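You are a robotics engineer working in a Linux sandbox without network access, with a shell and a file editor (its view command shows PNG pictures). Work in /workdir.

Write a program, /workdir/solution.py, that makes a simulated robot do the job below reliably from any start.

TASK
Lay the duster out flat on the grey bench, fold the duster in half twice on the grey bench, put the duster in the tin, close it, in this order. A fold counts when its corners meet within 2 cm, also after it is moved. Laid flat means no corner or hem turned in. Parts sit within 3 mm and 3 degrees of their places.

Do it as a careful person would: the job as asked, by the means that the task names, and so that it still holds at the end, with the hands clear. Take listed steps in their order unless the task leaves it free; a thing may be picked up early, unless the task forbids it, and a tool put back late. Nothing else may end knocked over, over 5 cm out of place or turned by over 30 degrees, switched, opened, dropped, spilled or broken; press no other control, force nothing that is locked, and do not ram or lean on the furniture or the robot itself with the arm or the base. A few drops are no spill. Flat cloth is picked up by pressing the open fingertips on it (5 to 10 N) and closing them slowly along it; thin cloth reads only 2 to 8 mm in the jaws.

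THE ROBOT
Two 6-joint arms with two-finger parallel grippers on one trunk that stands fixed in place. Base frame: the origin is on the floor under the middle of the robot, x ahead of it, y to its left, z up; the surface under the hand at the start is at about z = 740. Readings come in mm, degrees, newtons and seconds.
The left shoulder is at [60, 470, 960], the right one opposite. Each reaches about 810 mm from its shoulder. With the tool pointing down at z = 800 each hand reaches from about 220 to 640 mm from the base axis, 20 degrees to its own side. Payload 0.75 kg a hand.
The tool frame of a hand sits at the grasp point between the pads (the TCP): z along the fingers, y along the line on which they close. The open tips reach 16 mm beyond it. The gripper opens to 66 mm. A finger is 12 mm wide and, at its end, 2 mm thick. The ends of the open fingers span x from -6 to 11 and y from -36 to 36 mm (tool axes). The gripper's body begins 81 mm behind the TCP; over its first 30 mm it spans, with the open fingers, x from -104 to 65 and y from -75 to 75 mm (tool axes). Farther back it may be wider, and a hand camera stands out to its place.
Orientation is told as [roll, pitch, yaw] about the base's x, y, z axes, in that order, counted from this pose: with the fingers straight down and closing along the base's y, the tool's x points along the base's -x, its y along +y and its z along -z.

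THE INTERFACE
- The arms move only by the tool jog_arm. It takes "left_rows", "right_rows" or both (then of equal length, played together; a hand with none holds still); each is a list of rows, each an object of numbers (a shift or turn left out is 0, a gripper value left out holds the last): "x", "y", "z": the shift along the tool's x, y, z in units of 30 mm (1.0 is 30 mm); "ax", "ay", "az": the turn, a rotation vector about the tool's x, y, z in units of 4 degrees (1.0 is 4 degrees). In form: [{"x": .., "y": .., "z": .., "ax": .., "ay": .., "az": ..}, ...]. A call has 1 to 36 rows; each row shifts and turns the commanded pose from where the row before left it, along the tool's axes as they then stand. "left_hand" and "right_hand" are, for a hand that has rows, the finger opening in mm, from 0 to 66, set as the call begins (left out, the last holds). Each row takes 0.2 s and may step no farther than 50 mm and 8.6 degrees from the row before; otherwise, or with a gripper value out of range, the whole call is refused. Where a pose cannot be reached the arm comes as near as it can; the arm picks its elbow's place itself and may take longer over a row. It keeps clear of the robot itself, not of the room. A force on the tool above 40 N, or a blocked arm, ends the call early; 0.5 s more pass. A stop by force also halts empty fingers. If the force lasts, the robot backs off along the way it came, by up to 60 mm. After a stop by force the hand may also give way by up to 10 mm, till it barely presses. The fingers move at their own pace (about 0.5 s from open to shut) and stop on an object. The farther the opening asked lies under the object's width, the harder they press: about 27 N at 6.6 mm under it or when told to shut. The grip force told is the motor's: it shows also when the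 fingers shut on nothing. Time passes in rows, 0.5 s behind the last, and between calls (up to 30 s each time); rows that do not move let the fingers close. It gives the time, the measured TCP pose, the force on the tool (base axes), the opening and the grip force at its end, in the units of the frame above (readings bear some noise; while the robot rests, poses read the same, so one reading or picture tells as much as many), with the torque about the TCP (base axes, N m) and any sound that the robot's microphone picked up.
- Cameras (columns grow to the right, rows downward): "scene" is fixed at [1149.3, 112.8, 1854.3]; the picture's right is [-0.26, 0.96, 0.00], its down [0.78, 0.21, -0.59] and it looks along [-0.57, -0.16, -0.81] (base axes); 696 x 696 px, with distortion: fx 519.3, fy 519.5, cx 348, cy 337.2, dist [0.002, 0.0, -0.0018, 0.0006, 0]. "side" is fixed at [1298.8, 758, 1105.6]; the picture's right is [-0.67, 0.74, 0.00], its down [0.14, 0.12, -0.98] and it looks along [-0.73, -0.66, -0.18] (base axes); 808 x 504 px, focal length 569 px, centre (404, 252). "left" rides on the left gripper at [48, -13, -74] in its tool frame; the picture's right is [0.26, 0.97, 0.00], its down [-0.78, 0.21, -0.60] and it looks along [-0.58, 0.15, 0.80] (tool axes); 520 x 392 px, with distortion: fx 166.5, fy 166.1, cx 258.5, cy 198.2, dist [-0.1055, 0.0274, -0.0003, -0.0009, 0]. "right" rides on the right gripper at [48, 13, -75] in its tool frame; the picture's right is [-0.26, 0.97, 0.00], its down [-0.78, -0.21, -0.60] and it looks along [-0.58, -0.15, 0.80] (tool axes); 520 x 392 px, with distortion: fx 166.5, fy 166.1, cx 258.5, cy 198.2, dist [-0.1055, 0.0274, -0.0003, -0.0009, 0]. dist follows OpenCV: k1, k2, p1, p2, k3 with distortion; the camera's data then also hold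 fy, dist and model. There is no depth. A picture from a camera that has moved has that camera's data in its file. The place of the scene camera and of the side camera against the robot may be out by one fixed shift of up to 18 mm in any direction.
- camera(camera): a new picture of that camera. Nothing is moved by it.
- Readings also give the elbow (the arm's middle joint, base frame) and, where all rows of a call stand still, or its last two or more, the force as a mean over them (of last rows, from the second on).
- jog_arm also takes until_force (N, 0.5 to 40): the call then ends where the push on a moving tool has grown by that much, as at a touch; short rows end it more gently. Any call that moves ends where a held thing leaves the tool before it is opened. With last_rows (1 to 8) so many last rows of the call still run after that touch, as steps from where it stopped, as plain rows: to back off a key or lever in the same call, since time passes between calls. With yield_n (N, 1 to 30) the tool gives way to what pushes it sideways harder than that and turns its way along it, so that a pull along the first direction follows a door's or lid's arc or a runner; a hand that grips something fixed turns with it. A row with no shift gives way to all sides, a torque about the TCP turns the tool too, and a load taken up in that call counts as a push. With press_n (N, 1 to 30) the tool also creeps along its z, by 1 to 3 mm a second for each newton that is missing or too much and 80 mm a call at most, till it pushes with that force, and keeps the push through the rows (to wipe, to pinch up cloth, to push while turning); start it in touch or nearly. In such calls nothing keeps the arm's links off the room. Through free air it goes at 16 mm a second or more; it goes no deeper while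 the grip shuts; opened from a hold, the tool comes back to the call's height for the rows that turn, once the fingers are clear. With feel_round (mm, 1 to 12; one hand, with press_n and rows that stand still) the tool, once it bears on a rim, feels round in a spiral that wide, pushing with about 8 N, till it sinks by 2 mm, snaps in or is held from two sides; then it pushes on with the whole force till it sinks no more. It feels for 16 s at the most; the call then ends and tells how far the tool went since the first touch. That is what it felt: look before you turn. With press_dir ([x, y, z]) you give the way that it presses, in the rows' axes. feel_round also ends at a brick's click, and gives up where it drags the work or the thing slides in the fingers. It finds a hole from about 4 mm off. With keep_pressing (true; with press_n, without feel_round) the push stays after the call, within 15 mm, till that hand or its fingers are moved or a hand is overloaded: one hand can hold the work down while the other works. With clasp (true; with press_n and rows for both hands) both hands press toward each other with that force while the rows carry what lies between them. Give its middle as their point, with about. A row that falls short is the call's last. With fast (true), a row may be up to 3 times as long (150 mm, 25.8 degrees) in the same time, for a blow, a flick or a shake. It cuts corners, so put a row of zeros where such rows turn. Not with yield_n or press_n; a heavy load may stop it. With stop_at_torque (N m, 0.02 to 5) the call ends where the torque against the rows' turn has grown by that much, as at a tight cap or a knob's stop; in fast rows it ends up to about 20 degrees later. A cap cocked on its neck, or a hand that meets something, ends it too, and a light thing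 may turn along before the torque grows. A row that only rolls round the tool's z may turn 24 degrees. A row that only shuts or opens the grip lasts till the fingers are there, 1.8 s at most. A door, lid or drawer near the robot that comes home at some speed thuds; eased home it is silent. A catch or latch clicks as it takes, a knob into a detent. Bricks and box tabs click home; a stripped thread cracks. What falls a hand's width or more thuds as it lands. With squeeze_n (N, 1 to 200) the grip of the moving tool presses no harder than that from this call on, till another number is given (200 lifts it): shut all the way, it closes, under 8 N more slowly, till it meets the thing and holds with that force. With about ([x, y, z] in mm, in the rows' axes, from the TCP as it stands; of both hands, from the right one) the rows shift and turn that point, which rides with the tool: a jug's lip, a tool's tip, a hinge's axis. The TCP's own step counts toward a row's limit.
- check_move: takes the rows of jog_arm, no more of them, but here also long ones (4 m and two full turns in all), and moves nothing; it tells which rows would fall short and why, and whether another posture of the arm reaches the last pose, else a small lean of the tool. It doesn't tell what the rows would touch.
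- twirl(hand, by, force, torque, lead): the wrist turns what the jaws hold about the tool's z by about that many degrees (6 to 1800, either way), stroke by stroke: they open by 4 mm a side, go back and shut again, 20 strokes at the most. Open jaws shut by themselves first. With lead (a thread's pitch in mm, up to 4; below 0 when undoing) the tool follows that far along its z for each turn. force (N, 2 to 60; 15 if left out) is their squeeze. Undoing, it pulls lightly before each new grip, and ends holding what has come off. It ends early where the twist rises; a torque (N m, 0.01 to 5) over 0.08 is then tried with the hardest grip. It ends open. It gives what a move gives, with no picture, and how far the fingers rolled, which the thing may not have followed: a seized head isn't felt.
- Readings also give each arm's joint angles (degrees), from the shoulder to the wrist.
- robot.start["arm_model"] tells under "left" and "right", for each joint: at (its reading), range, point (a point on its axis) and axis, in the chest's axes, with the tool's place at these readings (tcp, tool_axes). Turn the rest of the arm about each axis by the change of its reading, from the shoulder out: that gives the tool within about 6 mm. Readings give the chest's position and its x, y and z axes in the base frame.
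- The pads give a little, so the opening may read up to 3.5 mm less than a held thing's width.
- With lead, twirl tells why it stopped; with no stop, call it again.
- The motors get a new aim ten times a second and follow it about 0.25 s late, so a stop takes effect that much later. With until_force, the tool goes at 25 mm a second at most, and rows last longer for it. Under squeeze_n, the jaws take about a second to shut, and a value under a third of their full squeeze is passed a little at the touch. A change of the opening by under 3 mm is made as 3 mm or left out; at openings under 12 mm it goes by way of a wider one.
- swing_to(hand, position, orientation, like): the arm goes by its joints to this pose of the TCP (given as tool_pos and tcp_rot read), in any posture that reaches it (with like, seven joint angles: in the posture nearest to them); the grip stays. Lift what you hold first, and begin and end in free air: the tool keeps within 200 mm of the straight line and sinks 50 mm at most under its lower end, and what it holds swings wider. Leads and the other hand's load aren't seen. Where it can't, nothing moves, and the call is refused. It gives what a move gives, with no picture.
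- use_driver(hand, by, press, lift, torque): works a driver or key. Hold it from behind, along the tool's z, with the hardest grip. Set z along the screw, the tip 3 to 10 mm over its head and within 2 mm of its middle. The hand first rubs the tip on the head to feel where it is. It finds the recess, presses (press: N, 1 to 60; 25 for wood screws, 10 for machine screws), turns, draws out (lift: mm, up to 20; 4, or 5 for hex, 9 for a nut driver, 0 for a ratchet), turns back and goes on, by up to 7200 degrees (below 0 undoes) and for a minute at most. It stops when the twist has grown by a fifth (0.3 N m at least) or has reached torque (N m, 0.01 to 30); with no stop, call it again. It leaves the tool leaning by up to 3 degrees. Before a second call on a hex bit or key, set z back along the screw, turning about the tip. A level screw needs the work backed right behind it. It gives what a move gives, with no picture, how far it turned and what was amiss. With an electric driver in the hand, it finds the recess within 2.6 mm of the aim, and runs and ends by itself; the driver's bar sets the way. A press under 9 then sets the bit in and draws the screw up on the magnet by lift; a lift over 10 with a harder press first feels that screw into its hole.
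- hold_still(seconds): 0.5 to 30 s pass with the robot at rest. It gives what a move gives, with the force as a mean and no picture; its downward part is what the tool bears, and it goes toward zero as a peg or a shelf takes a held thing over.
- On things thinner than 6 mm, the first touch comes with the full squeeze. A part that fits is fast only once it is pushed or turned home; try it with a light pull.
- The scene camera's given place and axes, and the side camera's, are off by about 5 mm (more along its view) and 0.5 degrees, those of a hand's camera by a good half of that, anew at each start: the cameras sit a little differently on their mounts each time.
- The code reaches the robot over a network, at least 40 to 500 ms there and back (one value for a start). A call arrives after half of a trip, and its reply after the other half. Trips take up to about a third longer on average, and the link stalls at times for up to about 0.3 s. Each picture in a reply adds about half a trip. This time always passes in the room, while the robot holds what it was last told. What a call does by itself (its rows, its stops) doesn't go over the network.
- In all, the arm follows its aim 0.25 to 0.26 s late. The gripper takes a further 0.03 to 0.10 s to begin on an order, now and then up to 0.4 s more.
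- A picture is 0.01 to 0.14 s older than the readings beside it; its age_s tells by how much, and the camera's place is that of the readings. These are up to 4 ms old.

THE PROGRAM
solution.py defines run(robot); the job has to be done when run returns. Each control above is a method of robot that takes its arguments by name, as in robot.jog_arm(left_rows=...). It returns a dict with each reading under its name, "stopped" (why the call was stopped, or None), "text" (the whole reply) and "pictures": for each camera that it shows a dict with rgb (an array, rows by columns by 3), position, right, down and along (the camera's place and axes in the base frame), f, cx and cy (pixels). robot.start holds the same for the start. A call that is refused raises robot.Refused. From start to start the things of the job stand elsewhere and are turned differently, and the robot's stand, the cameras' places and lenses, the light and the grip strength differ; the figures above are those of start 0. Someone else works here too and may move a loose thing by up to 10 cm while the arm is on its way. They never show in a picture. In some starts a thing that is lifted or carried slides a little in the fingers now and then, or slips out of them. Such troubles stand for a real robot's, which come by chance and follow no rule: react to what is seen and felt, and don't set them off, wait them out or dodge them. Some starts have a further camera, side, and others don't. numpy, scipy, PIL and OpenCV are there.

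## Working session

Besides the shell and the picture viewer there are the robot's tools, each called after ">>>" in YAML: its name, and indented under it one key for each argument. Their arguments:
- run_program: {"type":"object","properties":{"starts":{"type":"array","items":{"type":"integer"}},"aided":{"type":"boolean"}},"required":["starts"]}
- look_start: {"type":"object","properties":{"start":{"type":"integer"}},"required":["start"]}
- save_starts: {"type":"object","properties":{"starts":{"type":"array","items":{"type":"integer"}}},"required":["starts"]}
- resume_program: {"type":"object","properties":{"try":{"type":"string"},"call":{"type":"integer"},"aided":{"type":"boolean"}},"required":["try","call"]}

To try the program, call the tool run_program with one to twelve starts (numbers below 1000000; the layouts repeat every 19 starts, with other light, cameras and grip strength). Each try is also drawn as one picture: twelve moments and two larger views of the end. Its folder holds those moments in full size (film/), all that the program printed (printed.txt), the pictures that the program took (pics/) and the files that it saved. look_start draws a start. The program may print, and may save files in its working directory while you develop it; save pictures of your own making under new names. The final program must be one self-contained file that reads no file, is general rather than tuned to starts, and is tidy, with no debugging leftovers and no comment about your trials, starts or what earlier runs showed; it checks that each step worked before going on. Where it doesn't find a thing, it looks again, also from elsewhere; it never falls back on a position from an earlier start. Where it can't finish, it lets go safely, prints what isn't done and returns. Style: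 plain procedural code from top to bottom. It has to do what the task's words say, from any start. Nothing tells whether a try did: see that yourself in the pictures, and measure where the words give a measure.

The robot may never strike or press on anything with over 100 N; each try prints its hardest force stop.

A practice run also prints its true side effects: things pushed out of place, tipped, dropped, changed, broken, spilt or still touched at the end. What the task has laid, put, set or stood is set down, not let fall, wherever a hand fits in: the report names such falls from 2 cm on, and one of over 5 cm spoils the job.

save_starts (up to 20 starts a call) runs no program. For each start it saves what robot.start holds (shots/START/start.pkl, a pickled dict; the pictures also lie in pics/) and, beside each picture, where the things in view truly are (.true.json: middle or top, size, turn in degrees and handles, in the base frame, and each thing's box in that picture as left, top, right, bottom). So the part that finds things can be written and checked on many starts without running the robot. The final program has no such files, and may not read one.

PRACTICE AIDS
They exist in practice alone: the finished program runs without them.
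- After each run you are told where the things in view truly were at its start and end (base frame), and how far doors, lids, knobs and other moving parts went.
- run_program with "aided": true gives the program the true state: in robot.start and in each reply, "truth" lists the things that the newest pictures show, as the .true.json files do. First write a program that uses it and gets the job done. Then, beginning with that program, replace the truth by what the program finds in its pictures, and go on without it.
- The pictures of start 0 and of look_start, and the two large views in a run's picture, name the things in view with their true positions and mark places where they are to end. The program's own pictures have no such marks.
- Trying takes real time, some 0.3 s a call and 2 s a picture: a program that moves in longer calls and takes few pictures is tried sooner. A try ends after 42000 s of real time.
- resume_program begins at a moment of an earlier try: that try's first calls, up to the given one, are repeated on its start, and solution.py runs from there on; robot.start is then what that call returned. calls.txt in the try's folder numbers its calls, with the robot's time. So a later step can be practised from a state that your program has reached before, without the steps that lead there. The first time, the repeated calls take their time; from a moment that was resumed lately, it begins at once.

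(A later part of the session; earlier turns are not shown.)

```bash
cd /workdir; ls; wc -l src/*.py; cat src/a_geometry.py src/b_things.py
```

```text
dev
pics
runs
shots
solution.py
src
start0
  268 src/a_geometry.py
  209 src/b_things.py
  188 src/c_motion.py
  141 src/d_cloth.py
  171 src/e_grips.py
  246 src/f_flatten.py
  249 src/g_fold.py
  145 src/h_lid.py
   41 src/i_main.py
 1658 total
"""Lays the duster flat, folds it twice, puts it in the tin and closes the tin.

Lengths are in mm and angles in degrees, in the robot's base frame. A pose is a pair
(place of the fingertips' middle, tool axes as columns).
"""
import itertools
import math
from types import SimpleNamespace

import cv2
import numpy as np
from scipy.ndimage import gaussian_filter1d
from scipy.spatial.transform import Rotation
from scipy.special import expit

HANDS = ("left", "right")
SIDE = {"left": 1.0, "right": -1.0}
JOINTS = [0, 1, 3, 4, 5, 6]
UP = np.array([0.0, 0.0, 1.0])
DOWN_POSE = np.diag([-1.0, 1.0, -1.0])
TIP = np.array([3.0, 0.0, 16.0])            # the middle between the fingertips, in tool axes
OPEN = 66.0

BENCH_Z = 740.0
BENCH_HALF = (342.0, 592.0)
LID_HALF, LID_TOP, LID_PLATE = 87.0, 9.0, 4.0
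TIN_HALF, TIN_INSIDE, TIN_HEIGHT, TIN_FLOOR = 85.0, 82.0, 43.5, 4.0
DUSTER = 245.0

FINGER_EDGES = (((6.5, 33.0, 16.0), (0.5, 33.0, 16.0), (0, -1, 0)),        # tool axes: from, to, outward
                ((-1.7, 33.0, 13.0), (-5.9, 33.0, -9.0), (-1, -0.5, 0)),
                ((8.9, 37.0, 13.0), (13.1, 44.0, -6.0), (1, 0, 0.3)))

S = SimpleNamespace()           # all that the program knows about the robot and the room


class Trouble(Exception):
    """The job cannot be carried on."""


class OutOfReach(Trouble):
    """A move was not begun because the arm does not reach one of its poses."""


# ---------------------------------------------------------------- geometry

def unit(v):
    v = np.asarray(v, float)
    return v / (np.linalg.norm(v, axis=-1, keepdims=True) + 1e-12)


def norm(v):
    return float(np.linalg.norm(v))


def wrap(angle, period=360.0):
    return (angle + period / 2) % period - period / 2


def heading(v):
    return math.degrees(math.atan2(v[1], v[0]))


def toward(angle):
    return np.array([math.cos(math.radians(angle)), math.sin(math.radians(angle))])


def across(v):
    """The vector turned a quarter turn to the left, seen from above."""
    return np.array([-v[1], v[0]])


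def above(xy, height):
    return np.array([xy[0], xy[1], BENCH_Z + height])


def turn(vector):
    return cv2.Rodrigues(np.radians(np.asarray(vector, float)))[0]


def turn_between(a, b):
    """The rotation vector that takes axes a to axes b."""
    return Rotation.from_matrix(b @ a.T).as_rotvec(degrees=True)


def grip_axes(yaw, lean=0.0, roll=0.0):
    """Tool axes with the camera looking toward yaw and the tips leaning that way by lean."""
    return turn([0, 0, yaw]) @ turn([0, -lean, 0]) @ turn([roll, 0, 0]) @ DOWN_POSE


def shifted(pose, by):
    return pose[0] + np.asarray(by, float), pose[1]


def turned(pose, by):
    return pose[0], turn(by) @ pose[1]


def tilted(pose, way, angle):
    """The pose with the hand's body swung about the fingertips toward the heading way."""
    return turned(pose, np.r_[across(toward(way)), 0.0] * angle)


def between(a, b, share):
    return a[0] + share * (b[0] - a[0]), turn(share * turn_between(a[1], b[1])) @ a[1]


def carried(pose, start, end):
    """The hand's pose when the thing that it holds has gone from one (x, y, yaw) to another."""
    spin = turn([0.0, 0.0, end[2] - start[2]])
    return spin @ (pose[0] - np.r_[start[:2], 0.0]) + np.r_[end[:2], 0.0], spin @ pose[1]


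# ---------------------------------------------------------------- the arms' kinematics

def load_arm(hand, start):
    model, chest = start["arm_model"][hand], np.array(start["chest position"], float)
    u, _, vt = np.linalg.svd(np.array(model["tool_axes"], float).T)
    arm = SimpleNamespace(
        at=np.array(model["at"], float)[JOINTS], limits=np.array(model["range"], float)[JOINTS],
        points=np.array(model["point"], float)[JOINTS] + chest,
        axes=unit(np.array(model["axis"], float)[JOINTS]),
        tcp=np.array(model["tcp"], float) + chest, tool=u @ vt,
        offset=np.zeros(6), mount_error=np.zeros(6))
    picture = start["pictures"][hand]
    arm.mount = (arm.tool.T @ (picture["position"] - arm.tcp), arm.tool.T @ camera_axes(picture).T)
    return arm


def forward(arm, q):
    """TCP, tool axes and their change with each joint (mm and degrees a degree)."""
    rot, shift, axes, points = np.eye(3), np.zeros(3), [], []
    for axis, point, angle in zip(arm.axes, arm.points, q - arm.at):
        axes.append(rot @ axis)
        points.append(rot @ point + shift)
        step = turn(axis * angle)
        shift, rot = shift + rot @ (point - step @ point), rot @ step
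    tcp = rot @ arm.tcp + shift
    rates = np.vstack([np.radians(np.cross(axes, tcp - np.array(points))).T, np.array(axes).T])
    return tcp, rot @ arm.tool, rates


def inverse(arm, tcp, axes):
    """Joint angles, elbow up, for a TCP pose; None where the arm does not reach it."""
    shoulder, elbow, wrist = arm.points[1], arm.points[2], arm.points[4]
    upper, fore = norm(elbow - shoulder), norm(wrist - elbow)

    def outline(reach):
        span = norm(reach)
        rise = math.asin(reach[2] / span) + math.acos((upper**2 + span**2 - fore**2) / (2 * upper * span))
        bend = math.acos((upper**2 + fore**2 - span**2) / (2 * upper * fore))
        return np.array([heading(reach) * arm.axes[0][2], -math.degrees(rise), -math.degrees(bend)])

    reach = tcp - axes @ arm.tool.T @ (arm.tcp - wrist) - shoulder
    if not 100 < norm(reach) < upper + fore - 1:
        return None
    q = arm.at.copy()
    q[:3] += outline(reach) - outline(wrist - shoulder)
    q[3:] = 0.0, 90.0, 0.0
    _, now, rates = forward(arm, q)
    along, sideways, pointing = rates[3:, 3], rates[3:, 4], axes[:, 2]
    q[4] = math.degrees(math.acos(np.clip(pointing @ along * np.sign(along @ reach), -1, 1)))
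    flat = unit(pointing - along * (pointing @ along))
    q[3] = math.degrees(math.atan2(np.cross(now[:, 2], flat) @ along, now[:, 2] @ flat))
    _, now, rates = forward(arm, q)
    q[5] = turn_between(now, axes) @ rates[3:, 5]
    for _ in range(2):
        place, now, rates = forward(arm, q)
        q += np.linalg.lstsq(rates, np.r_[tcp - place, turn_between(now, axes)], rcond=1e-4)[0]
    return q


def joints_for(hand, pose, margin=3.0):
    """The joint readings at which the fingertips truly are at the pose, or None."""
    arm = S.arm[hand]
    q = inverse(arm, pose[0] - pose[1] @ TIP, pose[1])
    if q is None:
        return None
    q = q - arm.offset
    inside = (q > arm.limits[:, 0] + margin) & (q < arm.limits[:, 1] - margin)
    return q if inside.all() and q[4] > 12 and abs(q[3]) < 125 else None


def pose_at(hand, q):
    """Where the fingertips truly are at these joint readings."""
    tcp, axes, _ = forward(S.arm[hand], q + S.arm[hand].offset)
    return tcp + axes @ TIP, axes


# ---------------------------------------------------------------- cameras

def camera_axes(picture):
    u, _, vt = np.linalg.svd(np.array([picture["right"], picture["down"], picture["along"]], float))
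    return u @ vt


def make_view(name, picture):
    """A picture with its colours scaled so that the bench is white, and its camera."""
    rgb = picture["rgb"].astype(np.float32)
    soft = cv2.GaussianBlur(rgb, (0, 0), 2).reshape(-1, 3)[::5]
    low, high = soft.min(1), soft.max(1)
    grey = (low > 80) & (high < 1.35 * low) & (soft[:, 1] > 0.94 * soft[:, 0])
    white = np.median(soft[grey], 0) if grey.sum() > 200 else np.full(3, 180.0)
    view = SimpleNamespace(
        name=name, image=rgb / white.astype(np.float32), q=None,
        told=(np.array(picture["position"], float), camera_axes(picture).T),
        focal=np.array([picture["f"], picture.get("fy", picture["f"])], float),
        middle=np.array([picture["cx"], picture["cy"]], float),
        dist=np.array(picture.get("dist", np.zeros(5)), float))
    if name in HANDS:
        place, axes = S.arm[name].mount
        tool = view.told[1] @ axes.T
        view.q = inverse(S.arm[name], view.told[0] - tool @ place, tool)
    place_camera(view)
    return view


def place_camera(view, play=0.0):
    """Sets the view's true place and axes from the calibration."""
    if view.name in HANDS:
        arm = S.arm[view.name]
        tcp, tool, rates = forward(arm, view.q + arm.offset + play)
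        view.place = tcp + tool @ (arm.mount[0] + arm.mount_error[:3])
        view.axes = tool @ turn(arm.mount_error[3:]) @ arm.mount[1]
        view.tcp, view.tool = tcp, tool
        view.rates = np.vstack([rates[:3] + np.radians(np.cross(rates[3:].T, view.place - tcp)).T, rates[3:]])
    else:
        view.place = view.told[0] + S.scene_error[:3]
        view.axes = turn(S.scene_error[3:]) @ view.told[1]


def project(view, points):
    local = (np.asarray(points, float) - view.place) @ view.axes
    depth = np.maximum(local[..., 2], 1e-3)
    x, y = np.clip(local[..., 0] / depth, -4, 4), np.clip(local[..., 1] / depth, -4, 4)
    k1, k2, p1, p2, k3 = view.dist
    r2 = x * x + y * y
    gain = 1 + r2 * (k1 + r2 * (k2 + r2 * k3))
    bent = [x * gain + 2 * p1 * x * y + p2 * (r2 + 2 * x * x), y * gain + 2 * p2 * x * y + p1 * (r2 + 2 * y * y)]
    return np.stack(bent, -1) * view.focal + view.middle


def sample(image, pixels):
    pixels = pixels.astype(np.float32)
    return cv2.remap(image, pixels[..., 0], pixels[..., 1], cv2.INTER_LINEAR)


def plan_view(view, low, high, height, step):
    """The picture as seen from above on a level plane: rows run along x, columns along y."""
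    x, y = np.meshgrid(np.arange(low[0], high[0], step), np.arange(low[1], high[1], step), indexing="ij")
    return sample(view.image, project(view, np.stack([x, y, np.full(x.shape, BENCH_Z + height)], -1)))


def is_grey(c, least=0.55):
    return (c.min(-1) > least) & (c.max(-1) < 1.25 * c.min(-1))


def is_blue(c):
    return (c[..., 2] > 1.5 * c[..., 0]) & (c[..., 1] > 1.12 * c[..., 0]) & (c[..., 2] > 0.3)


def is_dark(c):
    return c.max(-1) < 0.36


def is_purple(c):
    return (c[..., 0] > 1.08 * c[..., 1] + 0.01) & (c[..., 2] > 1.3 * c[..., 1] + 0.03)


# ---------------------------------------------------------------- finding the bench, the lid and the tin

def square_corners(thing, half):
    a, b = half * toward(thing[2]), half * toward(thing[2] + 90)
    return thing[:2] + np.array([a + b, b - a, -a - b, a - b])


def bench_limits(margin=0.0):
    reach = np.array(BENCH_HALF) - margin
    return S.things["bench"][:2] - reach, S.things["bench"][:2] + reach


def find_bench(view):
    """The bench's (x, y, yaw): the place where grey lies inside its outline and none outside."""
    step, low = 4.0, np.array([0.0, -900.0])
    plan = plan_view(view, low, (1100.0, 900.0), 0.0, step)
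    other = is_blue(plan) | (is_dark(plan) & (plan.max(-1) > 0))
    evidence = is_grey(plan, 0.7).astype(np.float32) - other
    inside = np.full([int(2 * half / step) - 10 for half in BENCH_HALF], 0.03, np.float32)
    shape = np.pad(np.pad(inside, 5, constant_values=1), 5, constant_values=-1)
    match = cv2.matchTemplate(evidence.astype(np.float32), shape, cv2.TM_CCORR)
    best = np.array(np.unravel_index(match.argmax(), match.shape))
    return np.r_[low + step * (best + (np.array(shape.shape) - 1) / 2), 0.0]


def match_polygons(evidence, polygons, step):
    """For each place, the mean evidence inside the polygons (mm round it) less that in a band round them."""
    radius = int(190 / step)
    mask = np.zeros((2 * radius + 1,) * 2, np.uint8)
    for polygon in polygons:
        cv2.fillPoly(mask, [np.round((polygon[:, ::-1] / step + radius) * 16).astype(np.int32)], 1, shift=4)
    band = cv2.dilate(mask, np.ones((7, 7), np.uint8)) - mask
    shape = (mask / mask.sum() - band / band.sum()).astype(np.float32)
    return cv2.matchTemplate(np.pad(evidence.astype(np.float32), radius), shape, cv2.TM_CCORR)


def best_square(match_at, low, step):
    """Score and (x, y, yaw) of the best match over all turns of a square."""
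    best = -np.inf, None
    for yaw in np.arange(-45.0, 45.0, 3.0):
        match = match_at(yaw)
        if match.max() > best[0]:
            best = match.max(), np.r_[low + step * np.array(np.unravel_index(match.argmax(), match.shape)), yaw]
    return best


def find_lid(view, height=LID_TOP):
    low, high = bench_limits(5.0)
    blue = is_blue(plan_view(view, low, high, height, 3.0))
    score, lid = best_square(
        lambda yaw: match_polygons(blue, [square_corners(np.array([0, 0, yaw]), LID_HALF)], 3.0), low, 3.0)
    return lid if score > 0.5 else None


def find_tin(view):
    """Looks for the tin's sharp rim and its four walls, which are darker than the bench."""
    low, high = bench_limits(5.0)
    plan = plan_view(view, low, high, TIN_HEIGHT, 3.0)
    light = plan.mean(-1)
    other = cv2.dilate((is_blue(plan) | is_purple(plan) | (plan.max(-1) < 0.27)).astype(np.uint8), np.ones((3, 3)))
    shade = np.clip(1 - light / cv2.dilate(cv2.blur(light, (3, 3)), np.ones((25, 25))).clip(0.5), 0, 0.5)
    sharp = np.clip(cv2.morphologyEx(light, cv2.MORPH_GRADIENT, np.ones((3, 3))), 0, 0.25)
    shade, sharp = np.where(other, 0.05, shade), np.where(other, 0.03, sharp)
    score, tin = 0.0, (low + high) / 2
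    for _ in range(2):
        lean = (view.place[:2] - tin[:2]) * TIN_HEIGHT / (view.place[2] - BENCH_Z)

        def match_at(yaw):
            rim = square_corners(np.array([0, 0, yaw]), TIN_INSIDE + 2)
            edges = [rim[[i - 1, i]] for i in range(4)]
            walls = [np.vstack([edge, edge[::-1] + lean]) for edge in edges]
            return match_polygons(shade, walls, 3.0) + 2 * match_polygons(sharp, edges, 3.0)

        score, tin = best_square(match_at, low, 3.0)
    return tin if score > 0.15 else None


def outline_points(name, thing, view, lift=0.0):
    """Points on the thing's straight edges as the view sees them, and their outward directions."""
    halves = {"bench": BENCH_HALF, "lid": (LID_HALF,) * 2, "tin": (TIN_INSIDE,) * 2}[name]
    points, normals = [], []
    for k in range(4):
        out, length = toward(thing[2] + 90 * k), halves[(k + 1) % 2] - 13
        middle = thing[:2] + halves[k % 2] * out
        facing = (view.place[:2] - middle) @ out / (view.place[2] - BENCH_Z - lift)
        if facing > {"bench": np.inf, "lid": 0.3, "tin": -0.2}[name]:
            continue
        height = {"bench": 0.0, "lid": LID_TOP - LID_PLATE * (facing > 0), "tin": TIN_HEIGHT}[name] + lift
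        for along in np.linspace(-length, length, 40 if name == "bench" else 20):
            points.append(above(middle + along * across(out), height))
            normals.append(np.r_[out, 0.0])
    points, normals = np.reshape(points, (-1, 3)), np.reshape(normals, (-1, 3))
    return points, np.cross(UP, normals), normals


def finger_points(view):
    """Points on the outline of the open fingertips, with the edges' and the outward directions."""
    points, tangents, normals = [], [], []
    for side in (1.0, -1.0):
        for start, end, out in FINGER_EDGES:
            start, end, out = (np.array(v) * [1, side, 1] for v in (start, end, out))
            for share in np.linspace(0, 1, 6):
                points.append(start + share * (end - start))
                tangents.append(unit(end - start))
                normals.append(out)
    return view.tcp + np.array(points) @ view.tool.T, np.array(tangents) @ view.tool.T, np.array(normals) @ view.tool.T


def edge_misses(view, name, points, tangents, normals, reach):
    """Seeks each edge point within reach pixels. Gives the points found, by how many pixels
    the model lies outside them, and how that changes as a point moves."""
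    if not len(points):
        return points, np.zeros(0), points
    at = project(view, points)
    along = unit(project(view, points + tangents) - at)
    out = along[:, ::-1] * [1, -1]
    out *= np.sign(((project(view, points + normals) - at) * out).sum(1))[:, None]
    gap = 5 if view.name == "scene" or name == "finger" else 7
    steps = np.arange(-2 * reach - gap, 2 * reach + gap + 1) / 2
    line = at[:, None] + steps[None, :, None] * out[:, None]
    profile = sum(sample(view.image, line + side * along[:, None]) for side in (-1.0, 0.0, 1.0)) / 3
    slope = 2 * gaussian_filter1d(profile[..., 0], 1.5, axis=1, order=1)[:, gap:-gap]
    inner, outer = profile[:, :-2 * gap], profile[:, 2 * gap:]
    if name == "bench":
        slope, fits = -slope, is_grey(inner) & is_blue(outer)
        if view.name == "scene":
            fits |= is_grey(inner) & (outer.min(-1) < 0.45) & (normals[:, :1] > -0.5)
    elif name == "lid":
        fits = is_blue(inner) & is_grey(outer, 0.45)
    elif name == "tin":
        fits = is_grey(outer) & (inner.min(-1) > 0.24) & (inner.max(-1) < 1.35 * inner.min(-1))
    else:
        fits = is_dark(inner) & (outer.min(-1) > 0.55)
    rows = np.arange(len(points))
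    best = np.clip((slope * fits).argmax(1), 1, slope.shape[1] - 2)
    before, peak, after = slope[rows, best - 1], slope[rows, best], slope[rows, best + 1]
    found = fits[rows, best] & (peak > 0.03) & (peak >= before) & (peak >= after)
    found &= unit(points - view.place) @ view.axes[:, 2] > 0.45
    misses = -(steps[gap:-gap][best] + 0.25 * (before - after) / np.minimum(before - 2 * peak + after, -1e-6))
    rates = np.stack([((project(view, points + 0.1 * e) - at) * out).sum(1) * 10 for e in np.eye(3)], 1)
    return points[found], misses[found], rates[found]


def thing_rates(thing, points, rates):
    """How edge misses change with the thing's x, y and yaw."""
    return np.c_[rates[:, :2], np.radians(np.cross(points - above(thing, 0), rates)[:, 2])]


def fit_thing(name, thing, view, lift=0.0, loose=False):
    """Refines a thing's (x, y, yaw) on its edges; if loose, its height and slant too. Gives it with the number of
    edge points that agree and with how much higher than told its four corners are."""
    x = np.r_[thing, 0.0, 0.0, 0.0]
    firmness = np.array([0.01, 0.01, 0.05] + [0.02 if loose else 1e6] * 3)
    for reach in (12, 12, 8, 5, 3, 2):
        points, tangents, normals = outline_points(name, x[:3], view, lift)
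        points[:, 2] += x[3] + (points[:, :2] - x[:2]) @ x[4:] / LID_HALF
        points, misses, rates = edge_misses(view, name, points, tangents, normals, reach)
        rows = np.c_[thing_rates(x, points, rates), rates[:, 2], rates[:, 2:] * (points[:, :2] - x[:2]) / LID_HALF]
        weights = 1 / (1 + (misses / max(0.6, reach / 3)) ** 2)
        x -= np.linalg.solve(np.diag(firmness) + rows.T @ (rows * weights[:, None]), rows.T @ (weights * misses))
    return x[:3], int((abs(misses) < 1.2).sum()), x[3] + (square_corners(x, LID_HALF) - x[:2]) @ x[4:] / LID_HALF


def adjust(views):
    """Fits the arms' joint offsets, all cameras' places and the three things to the edges in the views.
    Gives for each camera the share of its edge points that agree."""
    spreads = {"scene": [14, 14, 14, 0.5, 0.5, 0.5]}
    spreads.update({(view.name, name): [0.2] for view in views for name in list(S.things) + ["finger"]})
    spreads.update({name: [60, 60, 10] for name in S.things})
    spreads.update({hand: [0.7, 0.8, 1.0, 2.5, 2.5, 3, 2.5, 2.5, 3, 0.3, 0.3, 0.3] for hand in HANDS})
    spreads.update({i: [0.07, 0.1, 0.1, 0.25, 0.2, 0.15] for i in range(len(views))})
    ends = np.cumsum([len(s) for s in spreads.values()])
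    part = {key: slice(end - len(spreads[key]), end) for key, end in zip(spreads, ends)}
    firmness = 1 / np.concatenate(list(spreads.values())) ** 2
    first, x = {name: thing.copy() for name, thing in S.things.items()}, np.zeros(ends[-1])
    for reach in (30, 30, 24, 18, 12, 8, 6, 4, 3, 3, 2, 2, 0):
        S.scene_error = x[part["scene"]].copy()
        for hand in HANDS:
            S.arm[hand].offset, S.arm[hand].mount_error = np.split(x[part[hand]].copy(), 2)
        S.things = {name: first[name] + x[part[name]] for name in first}
        normal, pull, agree = np.diag(firmness), -firmness * x, {}
        for i, view in enumerate(views):
            place_camera(view, x[part[i]])
            on_hand = view.name in HANDS
            for name in list(S.things) + ["finger"] * on_hand:
                model = finger_points(view) if name == "finger" else outline_points(name, S.things[name], view)
                span = max(3, reach if on_hand else reach // 4)
                points, misses, rates = edge_misses(view, name, *model, min(span, 10) if name == "finger" else span)
                if len(points) < 5:
                    continue
                rows = np.zeros((len(points), len(x)))
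                camera = -np.c_[rates, np.radians(np.cross(points - view.place, rates))]
                blur = part[view.name, name].start
                rows[:, blur], misses = 1.0, misses + x[blur]
                if on_hand:
                    rows[:, part[view.name]][:, 6:] = np.c_[camera[:, :3] @ view.tool, camera[:, 3:] @ view.tool]
                else:
                    rows[:, part["scene"]] = camera
                if name != "finger":
                    rows[:, part[name]] = thing_rates(S.things[name], points, rates)
                    agree.setdefault(view.name, []).extend(abs(misses) < 1.0)
                    if on_hand:
                        rows[:, part[view.name]][:, :6] = rows[:, part[i]] = camera @ view.rates
                weights = 1 / (1 + (misses / max(0.5, span / 3)) ** 2)
                normal += rows.T @ (rows * weights[:, None])
                pull -= rows.T @ (weights * misses)
        x += np.linalg.solve(normal, pull)
    return {name: (float(np.mean(good)), len(good)) for name, good in agree.items()}
```

```bash
cd /workdir; cat src/c_motion.py src/d_cloth.py
```

```text
# ---------------------------------------------------------------- moving the arms

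SAG = np.array([0.0, 0.27, 0.2, 0.6, 0.0, -0.35])       # a joint's reading less its command, without friction
STICK = np.array([0.25, 0.5, 0.42, 0.17, 0.17, 0.25])   # how far a joint trails its command


def take(reply):
    """Stores the readings of a reply."""
    S.reply = reply
    for hand in HANDS:
        arm = S.arm[hand]
        axes = Rotation.from_euler("xyz", reply[hand + "_tcp_rot"], degrees=True).as_matrix() @ DOWN_POSE
        q = inverse(arm, np.array(reply[hand + "_tool_pos"], float), axes)
        arm.q = np.array(reply[hand + "_joint angles"], float)[JOINTS] if q is None else q
        arm.gap = reply[hand + "_finger_gap"]
        arm.force = np.array(reply.get(hand + "_mean force") or reply[hand + "_wrist_force"], float)
        arm.moment = np.array(reply[hand + "_moment"], float)
    return reply


def pose_of(hand):
    return pose_at(hand, S.arm[hand].q)


def rows_between(a, b, step, spin):
    return max(1, math.ceil(norm(b[0] - a[0]) / step), math.ceil(norm(turn_between(a[1], b[1])) / spin))


def row_from(a, b):
    shift, spin = a[1].T @ (b[0] - a[0]) / 30, a[1].T @ turn_between(a[1], b[1]) / 4
    return dict(zip(("x", "y", "z", "ax", "ay", "az"), map(float, np.r_[shift, spin])))


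def joint_leg(hand, q, goal, count):
    """Joint readings along the straight line to a pose or, where that leaves the reach, by the joints."""
    end, start = joints_for(hand, goal, 0.0), pose_at(hand, q)
    if end is None:
        raise OutOfReach(f"the {hand} hand cannot reach {np.round(goal[0])}")
    leg = [joints_for(hand, between(start, goal, i / count), 0.0) for i in range(1, count)] + [end]
    if any(point is None for point in leg):
        return [q + (end - q) * (i + 1) / count for i in range(count)]
    return leg


def plan_rows(tracks):
    """Rows that take the arms along their joint readings, each joint led by as much as it trails."""
    rows = {hand: [] for hand in tracks}
    for points in zip(*tracks.values()):
        steps = {}
        for hand, q in zip(tracks, points):
            arm = S.arm[hand]
            last = forward(arm, arm.planned - SAG + STICK * arm.lead)
            arm.planned, arm.lead = q, np.clip(arm.lead + (q - arm.planned) / 0.08, -1, 1)
            steps[hand] = last, forward(arm, q - SAG + STICK * arm.lead)
        count = max(rows_between(*step, 48.0, 8.3) for step in steps.values())
        for hand, step in steps.items():
            rows[hand] += [row_from(between(*step, i / count), between(*step, (i + 1) / count)) for i in range(count)]
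    return rows


def aim_of(hand):
    return pose_at(hand, S.arm[hand].planned)


def move(paths, step=30.0, grips=None, touching=False, **options):
    """Moves hands together through their lists of poses, step mm to a row. Gives why it was stopped, or None.
    Unless a hand is touching something, its next move starts from where it has got to."""
    paths = {hand: [aim_of(hand)] + (path if isinstance(path, list) else [path]) for hand, path in paths.items()}
    tracks = {hand: [S.arm[hand].planned] for hand in paths}
    for k in range(1, max(map(len, paths.values()))):
        legs = {hand: (path[min(k, len(path)) - 1], path[min(k, len(path) - 1)]) for hand, path in paths.items()}
        count = max(rows_between(*leg, step, 6.5) for leg in legs.values())
        for hand, leg in legs.items():
            tracks[hand] += joint_leg(hand, tracks[hand][-1], leg[1], count)
    rows = plan_rows({hand: track[1:] for hand, track in tracks.items()})
    options.update({hand + "_hand": float(gap) for hand, gap in (grips or {}).items()})
    stopped = None
    for first in range(0, max(map(len, rows.values())), 36):
        if not stopped:
            part = {hand + "_rows": rows[hand][first:first + 36] for hand in rows}
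            stopped = take(S.robot.jog_arm(**part, **options))["stopped"]
    for hand in paths:
        if stopped or not touching:
            S.arm[hand].planned = S.arm[hand].q
    return stopped


def still(hands, count=1, grips=None, **options):
    """Rows that do not move: for the fingers, for pressing and for a steady force reading."""
    options.update({hand + "_hand": float(gap) for hand, gap in (grips or {}).items()})
    return take(S.robot.jog_arm(**{hand + "_rows": [{}] * count for hand in hands}, **options))


def settle(goals, within=1.5, tries=3):
    """Corrects what the soft joints leave over."""
    for _ in range(tries):
        off = {hand: goal for hand, goal in goals.items() if norm(pose_of(hand)[0] - goal[0]) > within}
        if not off:
            break
        move(off)


def look(camera):
    return make_view(camera, S.robot.camera(camera=camera)["pictures"][camera])


def within_reach(hand, pose):
    """The pose or, if the arm does not reach it, the nearest one on the way to the parking place."""
    for share in np.arange(0.0, 1.0, 0.04):
        if joints_for(hand, between(pose, parked(hand), share), 2.0) is not None:
            return between(pose, parked(hand), share)
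    return parked(hand)


def raised(hand, by):
    return within_reach(hand, shifted(aim_of(hand), by * UP))


def begin(robot):
    S.robot, S.scene_error, S.chance = robot, np.zeros(6), np.random.default_rng(0)
    S.arm = {hand: load_arm(hand, robot.start) for hand in HANDS}
    take(robot.start)
    for arm in S.arm.values():
        arm.planned, arm.lead = arm.q, np.zeros(6)


def parked(hand):
    return above((300.0, 330.0 * SIDE[hand]), 260.0), grip_axes(-30.0 * SIDE[hand])


def park(hands=HANDS):
    """Takes the hands up and out of the scene camera's view of the work."""
    away = [hand for hand in hands if norm(aim_of(hand)[0] - parked(hand)[0]) > 25]
    if away:
        move({hand: [raised(hand, max(0.0, BENCH_Z + 100 - aim_of(hand)[0][2])), parked(hand)] for hand in away}, 40.0)


def survey():
    """Pictures in which to seek a thing: from the scene camera, then with the hands parked, then from the hands."""
    yield look("scene")
    park()
    yield look("scene")
    for y, yaw in ((330.0, 0.0), (170.0, 0.0), (400.0, 60.0)):
        move({hand: (above((350.0, SIDE[hand] * y), 260.0), grip_axes(SIDE[hand] * yaw)) for hand in HANDS}, 40.0)
        yield from map(look, HANDS)
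    park()


def locate(name, lift=0.0):
    """Finds the lid or the tin anew."""
    for view in survey():
        found = find_lid(view, LID_TOP + lift) if name == "lid" else find_tin(view)
        if found is not None:
            S.things[name] = fit_thing(name, found, view, lift)[0]
            return
    raise Trouble(f"the {name} is not to be seen")


def see_closely(camera, name, lift=0.0):
    """Refines the thing's place with a new picture. Tells whether it is where it was thought to be."""
    thing, agree, _ = fit_thing(name, S.things[name], look(camera), lift)
    note("closely", camera, name, thing - S.things[name], agree, quiet=agree >= 16)
    if agree >= 16 and norm((thing - S.things[name])[:2]) < 18:
        S.things[name] = thing
        return True
    return False


def calibrate():
    """Looks at the lid, the tin and the bench from several postures and fits the arms and cameras to them.
    Tells whether the pictures agree with the result."""
    views = [look("scene")] + [make_view(hand, S.robot.start["pictures"][hand]) for hand in HANDS]
    S.things = {"bench": find_bench(views[0])}
    locate("lid")
    locate("tin")
    for dx, dy, height, yaw, lean in ((0, 0, 195, 0, 0), (0, -60, 145, 85, 0), (20, -40, 145, 0, 25), (0, 40, 125, -90, 0),
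                                      (-20, 60, 145, -130, 0), (-60, -120, 145, -30, 10)):
        goals = {}
        for hand, name in zip(HANDS, ("lid", "tin")):
            x, y = np.clip(S.things[name][0], 280.0, 470.0) + dx, max(SIDE[hand] * S.things[name][1], 260.0) + dy
            goals[hand] = within_reach(hand, (above((x, SIDE[hand] * y), height), grip_axes(SIDE[hand] * yaw, lean)))
        move({hand: [goal, goal] for hand, goal in goals.items()}, 38.0, {hand: OPEN for hand in HANDS})
        views += [look(hand) for hand in HANDS]
    agree = adjust(views)
    note("calibrated", *[f"{share:.2f}/{count}" for share, count in agree.values()])
    return all(share > 0.6 for share, _ in agree.values())


# ---------------------------------------------------------------- seeing the duster

CORNER_WEIGHTS = (-0.08, -0.38, 0.013, 0.007, 2.6, 0.028, -0.9, -5.1)


def footprint(view, low, high, height=1.5):
    """The duster's outline as points 1 mm apart, anticlockwise, and for each how bright it is just outside:
    about 1 on bare bench, less in the shadow of a raised fold, and dark where the robot hides the hem."""
    plan = plan_view(view, low, high, height, 1.0)
    mask = cv2.morphologyEx(is_purple(plan).astype(np.uint8), cv2.MORPH_CLOSE, np.ones((7, 7)))
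    mask = cv2.morphologyEx(mask, cv2.MORPH_OPEN, np.ones((3, 3)))
    contours = cv2.findContours(mask, cv2.RETR_EXTERNAL, cv2.CHAIN_APPROX_NONE)[0]
    if not contours or max(map(cv2.contourArea, contours)) < 400:
        return None, None
    points = gaussian_filter1d(low + max(contours, key=cv2.contourArea)[:, 0, ::-1], 1.0, axis=0, mode="wrap")
    run = np.r_[0, np.cumsum(np.linalg.norm(np.diff(points, axis=0), axis=1))]
    outline = np.stack([np.interp(np.arange(0, run[-1], 1.0), run, points[:, k]) for k in (0, 1)], -1)
    outward = unit(np.roll(outline, 4, 0) - np.roll(outline, -4, 0))[:, ::-1] * [-1, 1]
    beside = np.array([outline + gap * outward - low for gap in (3.0, 6.0)])
    return outline, sample(plan.max(-1), beside[..., ::-1]).min(0)


def line_through(points):
    """Middle, direction (first to last) and scatter of a row of points."""
    middle = points.mean(0)
    direction = np.linalg.svd(points - middle, full_matrices=False)[2][0]
    direction = direction * np.sign(direction @ (points[-1] - points[0]))
    return middle, direction, float(np.std((points - middle) @ across(direction)))


def find_corners(outline, light, eye):
    """The outline's pointed places, best first. Merit is the log of the odds that one is a corner of the duster and
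    no fold's tip: it is sharp, has straight hems, casts no shadow, lies far out and does not rise away from the eye."""
    count, corners = len(outline), []
    back, ahead = unit(np.roll(outline, 14, 0) - outline), unit(np.roll(outline, -14, 0) - outline)
    bend = wrap(np.degrees(np.arctan2(ahead[:, 1], ahead[:, 0]) - np.arctan2(-back[:, 1], -back[:, 0])))
    for i in np.flatnonzero(bend > 35):
        around = np.arange(i - 12, i + 13) % count
        if bend[i] < bend[around].max():
            continue
        lines, runs = [], []
        for way in (1, -1):
            points = outline[(i + way * np.arange(5, 200)) % count]
            run = 14
            while run < 190 and line_through(points[:run + 6])[2] < 0.45 + 0.004 * run:
                run += 6
            lines.append(line_through(points[:min(run, 50)]))
            runs.append(run + 5)
        (p, u, _), (q, v, _) = lines
        angle = wrap(heading(v) - heading(u))
        if not 20 < angle < 140:
            continue
        place = p + u * ((q - p) @ across(v)) / (u @ across(v))
        blunt = float(np.linalg.norm(outline - place, axis=1).min())
        place, inward = place if blunt < 5 else outline[i], unit(u + v)
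        cues = [max(0.0, angle - 90), min(blunt, 10.0), min(min(runs), 60), min(max(runs), 120), light[around].min(),
                norm(place - outline.mean(0)), inward @ unit(eye[:2] - place), 1.0]
        merit = float(np.dot(cues, CORNER_WEIGHTS))
        corners.append(SimpleNamespace(place=place, inward=inward, angle=angle, index=i, merit=merit))
    return sorted(corners, key=lambda corner: -corner.merit)


def tips_of(outline):
    """The four points of the outline that span the largest quadrilateral, anticlockwise."""
    hull = cv2.convexHull(outline.astype(np.float32))[:, 0].astype(float)
    hull = hull[np.argsort([heading(point - hull.mean(0)) for point in hull])]
    best = 0.0, None
    for i, first in enumerate(hull):
        for j in range(i + 2, len(hull)):
            sides = (hull - first) @ across(hull[j] - first)
            if np.ptp(sides) > best[0]:
                best = np.ptp(sides), [i, sides.argmin(), j, sides.argmax()]
    return hull[best[1]]


def square_through(tips):
    """(x, y, yaw) of the square that fits four points best; its corners are in the points' order."""
    middle = tips.mean(0)
    spokes = sum(complex(*(tip - middle)) * (-1j) ** k for k, tip in enumerate(tips))
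    return np.r_[middle, math.degrees(np.angle(spokes)) - 45.0]


def fit_box(points, box):
    """Fits a rectangle (x, y, yaw, length along yaw, width) to outline points."""
    first, box = np.array(box, float), np.array(box, float)
    for reach in (30.0, 20.0, 12.0, 8.0, 5.0):
        normal, pull = 0.01 * np.eye(5), 0.01 * (first - box)
        for k in range(4):
            out = toward(box[2] + 90 * k)
            depth, along = (points - box[:2]) @ out - box[3 + k % 2] / 2, (points - box[:2]) @ across(out)
            near = (abs(depth) < reach) & (abs(along) < box[4 - k % 2] / 2 - 8)
            rows = np.tile(np.r_[out, 0.0, 0.5 * (k % 2 == 0), 0.5 * (k % 2)], (near.sum(), 1))
            rows[:, 2] = -np.radians(along[near])
            weights = 1 / (1 + (3 * depth[near] / reach) ** 2)
            normal += rows.T @ (rows * weights[:, None])
            pull += rows.T @ (weights * depth[near])
        box += np.linalg.solve(normal, pull)
    return box


def box_round(outline, yaw=0.0):
    """The rectangle that fits the outline, counted from the side nearest to yaw, and how far the two stray apart."""
    middle, size, angle = cv2.minAreaRect(outline.astype(np.float32))
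    quarters = round((yaw - angle) / 90)
    box = fit_box(outline, np.r_[middle, angle + 90 * quarters, size[::-1] if quarters % 2 else size])
    axes = np.array([toward(box[2]), toward(box[2] + 90)])
    local = (outline - box[:2]) @ axes.T
    corners = box[3:] / 2 * np.array([(1, 1), (1, -1), (-1, 1), (-1, -1)])
    blunt = np.linalg.norm(local[:, None] - corners, axis=2).min(0)
    return box, float(max(blunt.max(), abs((abs(local) - box[3:] / 2).max(1)).max()))


def is_sized(box, length, width, within):
    return abs(box[3] - length) < within and abs(box[4] - width) < within


def see_box(view, box, least=0.6):
    """The duster's rectangle as a hand's own camera shows it, or None where too little of its outline lies on one."""
    reach = max(box[3:]) * 0.75 + 110
    outline, light = footprint(view, box[:2] - reach, box[:2] + reach)
    if outline is None or (light > 0.45).sum() < 100:
        return None
    found = fit_box(outline[light > 0.45], box)
    local = (outline[light > 0.45] - found[:2]) @ np.array([toward(found[2]), toward(found[2] + 90)]).T
    on_rim = np.mean(abs((abs(local) - found[3:] / 2).max(1)) < 8)
    note("box", view.name, found, found[:2] - box[:2], f"{on_rim:.2f}", quiet=True)
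    return found if on_rim > least and norm(found[:2] - box[:2]) < 30 else None


def see_duster():
    """Parks the hands and gives the duster's outline and its corners."""
    park()
    for view in survey():
        outline, light = footprint(view, *bench_limits(-30.0))
        if outline is not None:
            park()
            witness(outline)
            return outline, find_corners(outline, light, view.place)
    raise Trouble("the duster is not to be seen")
```

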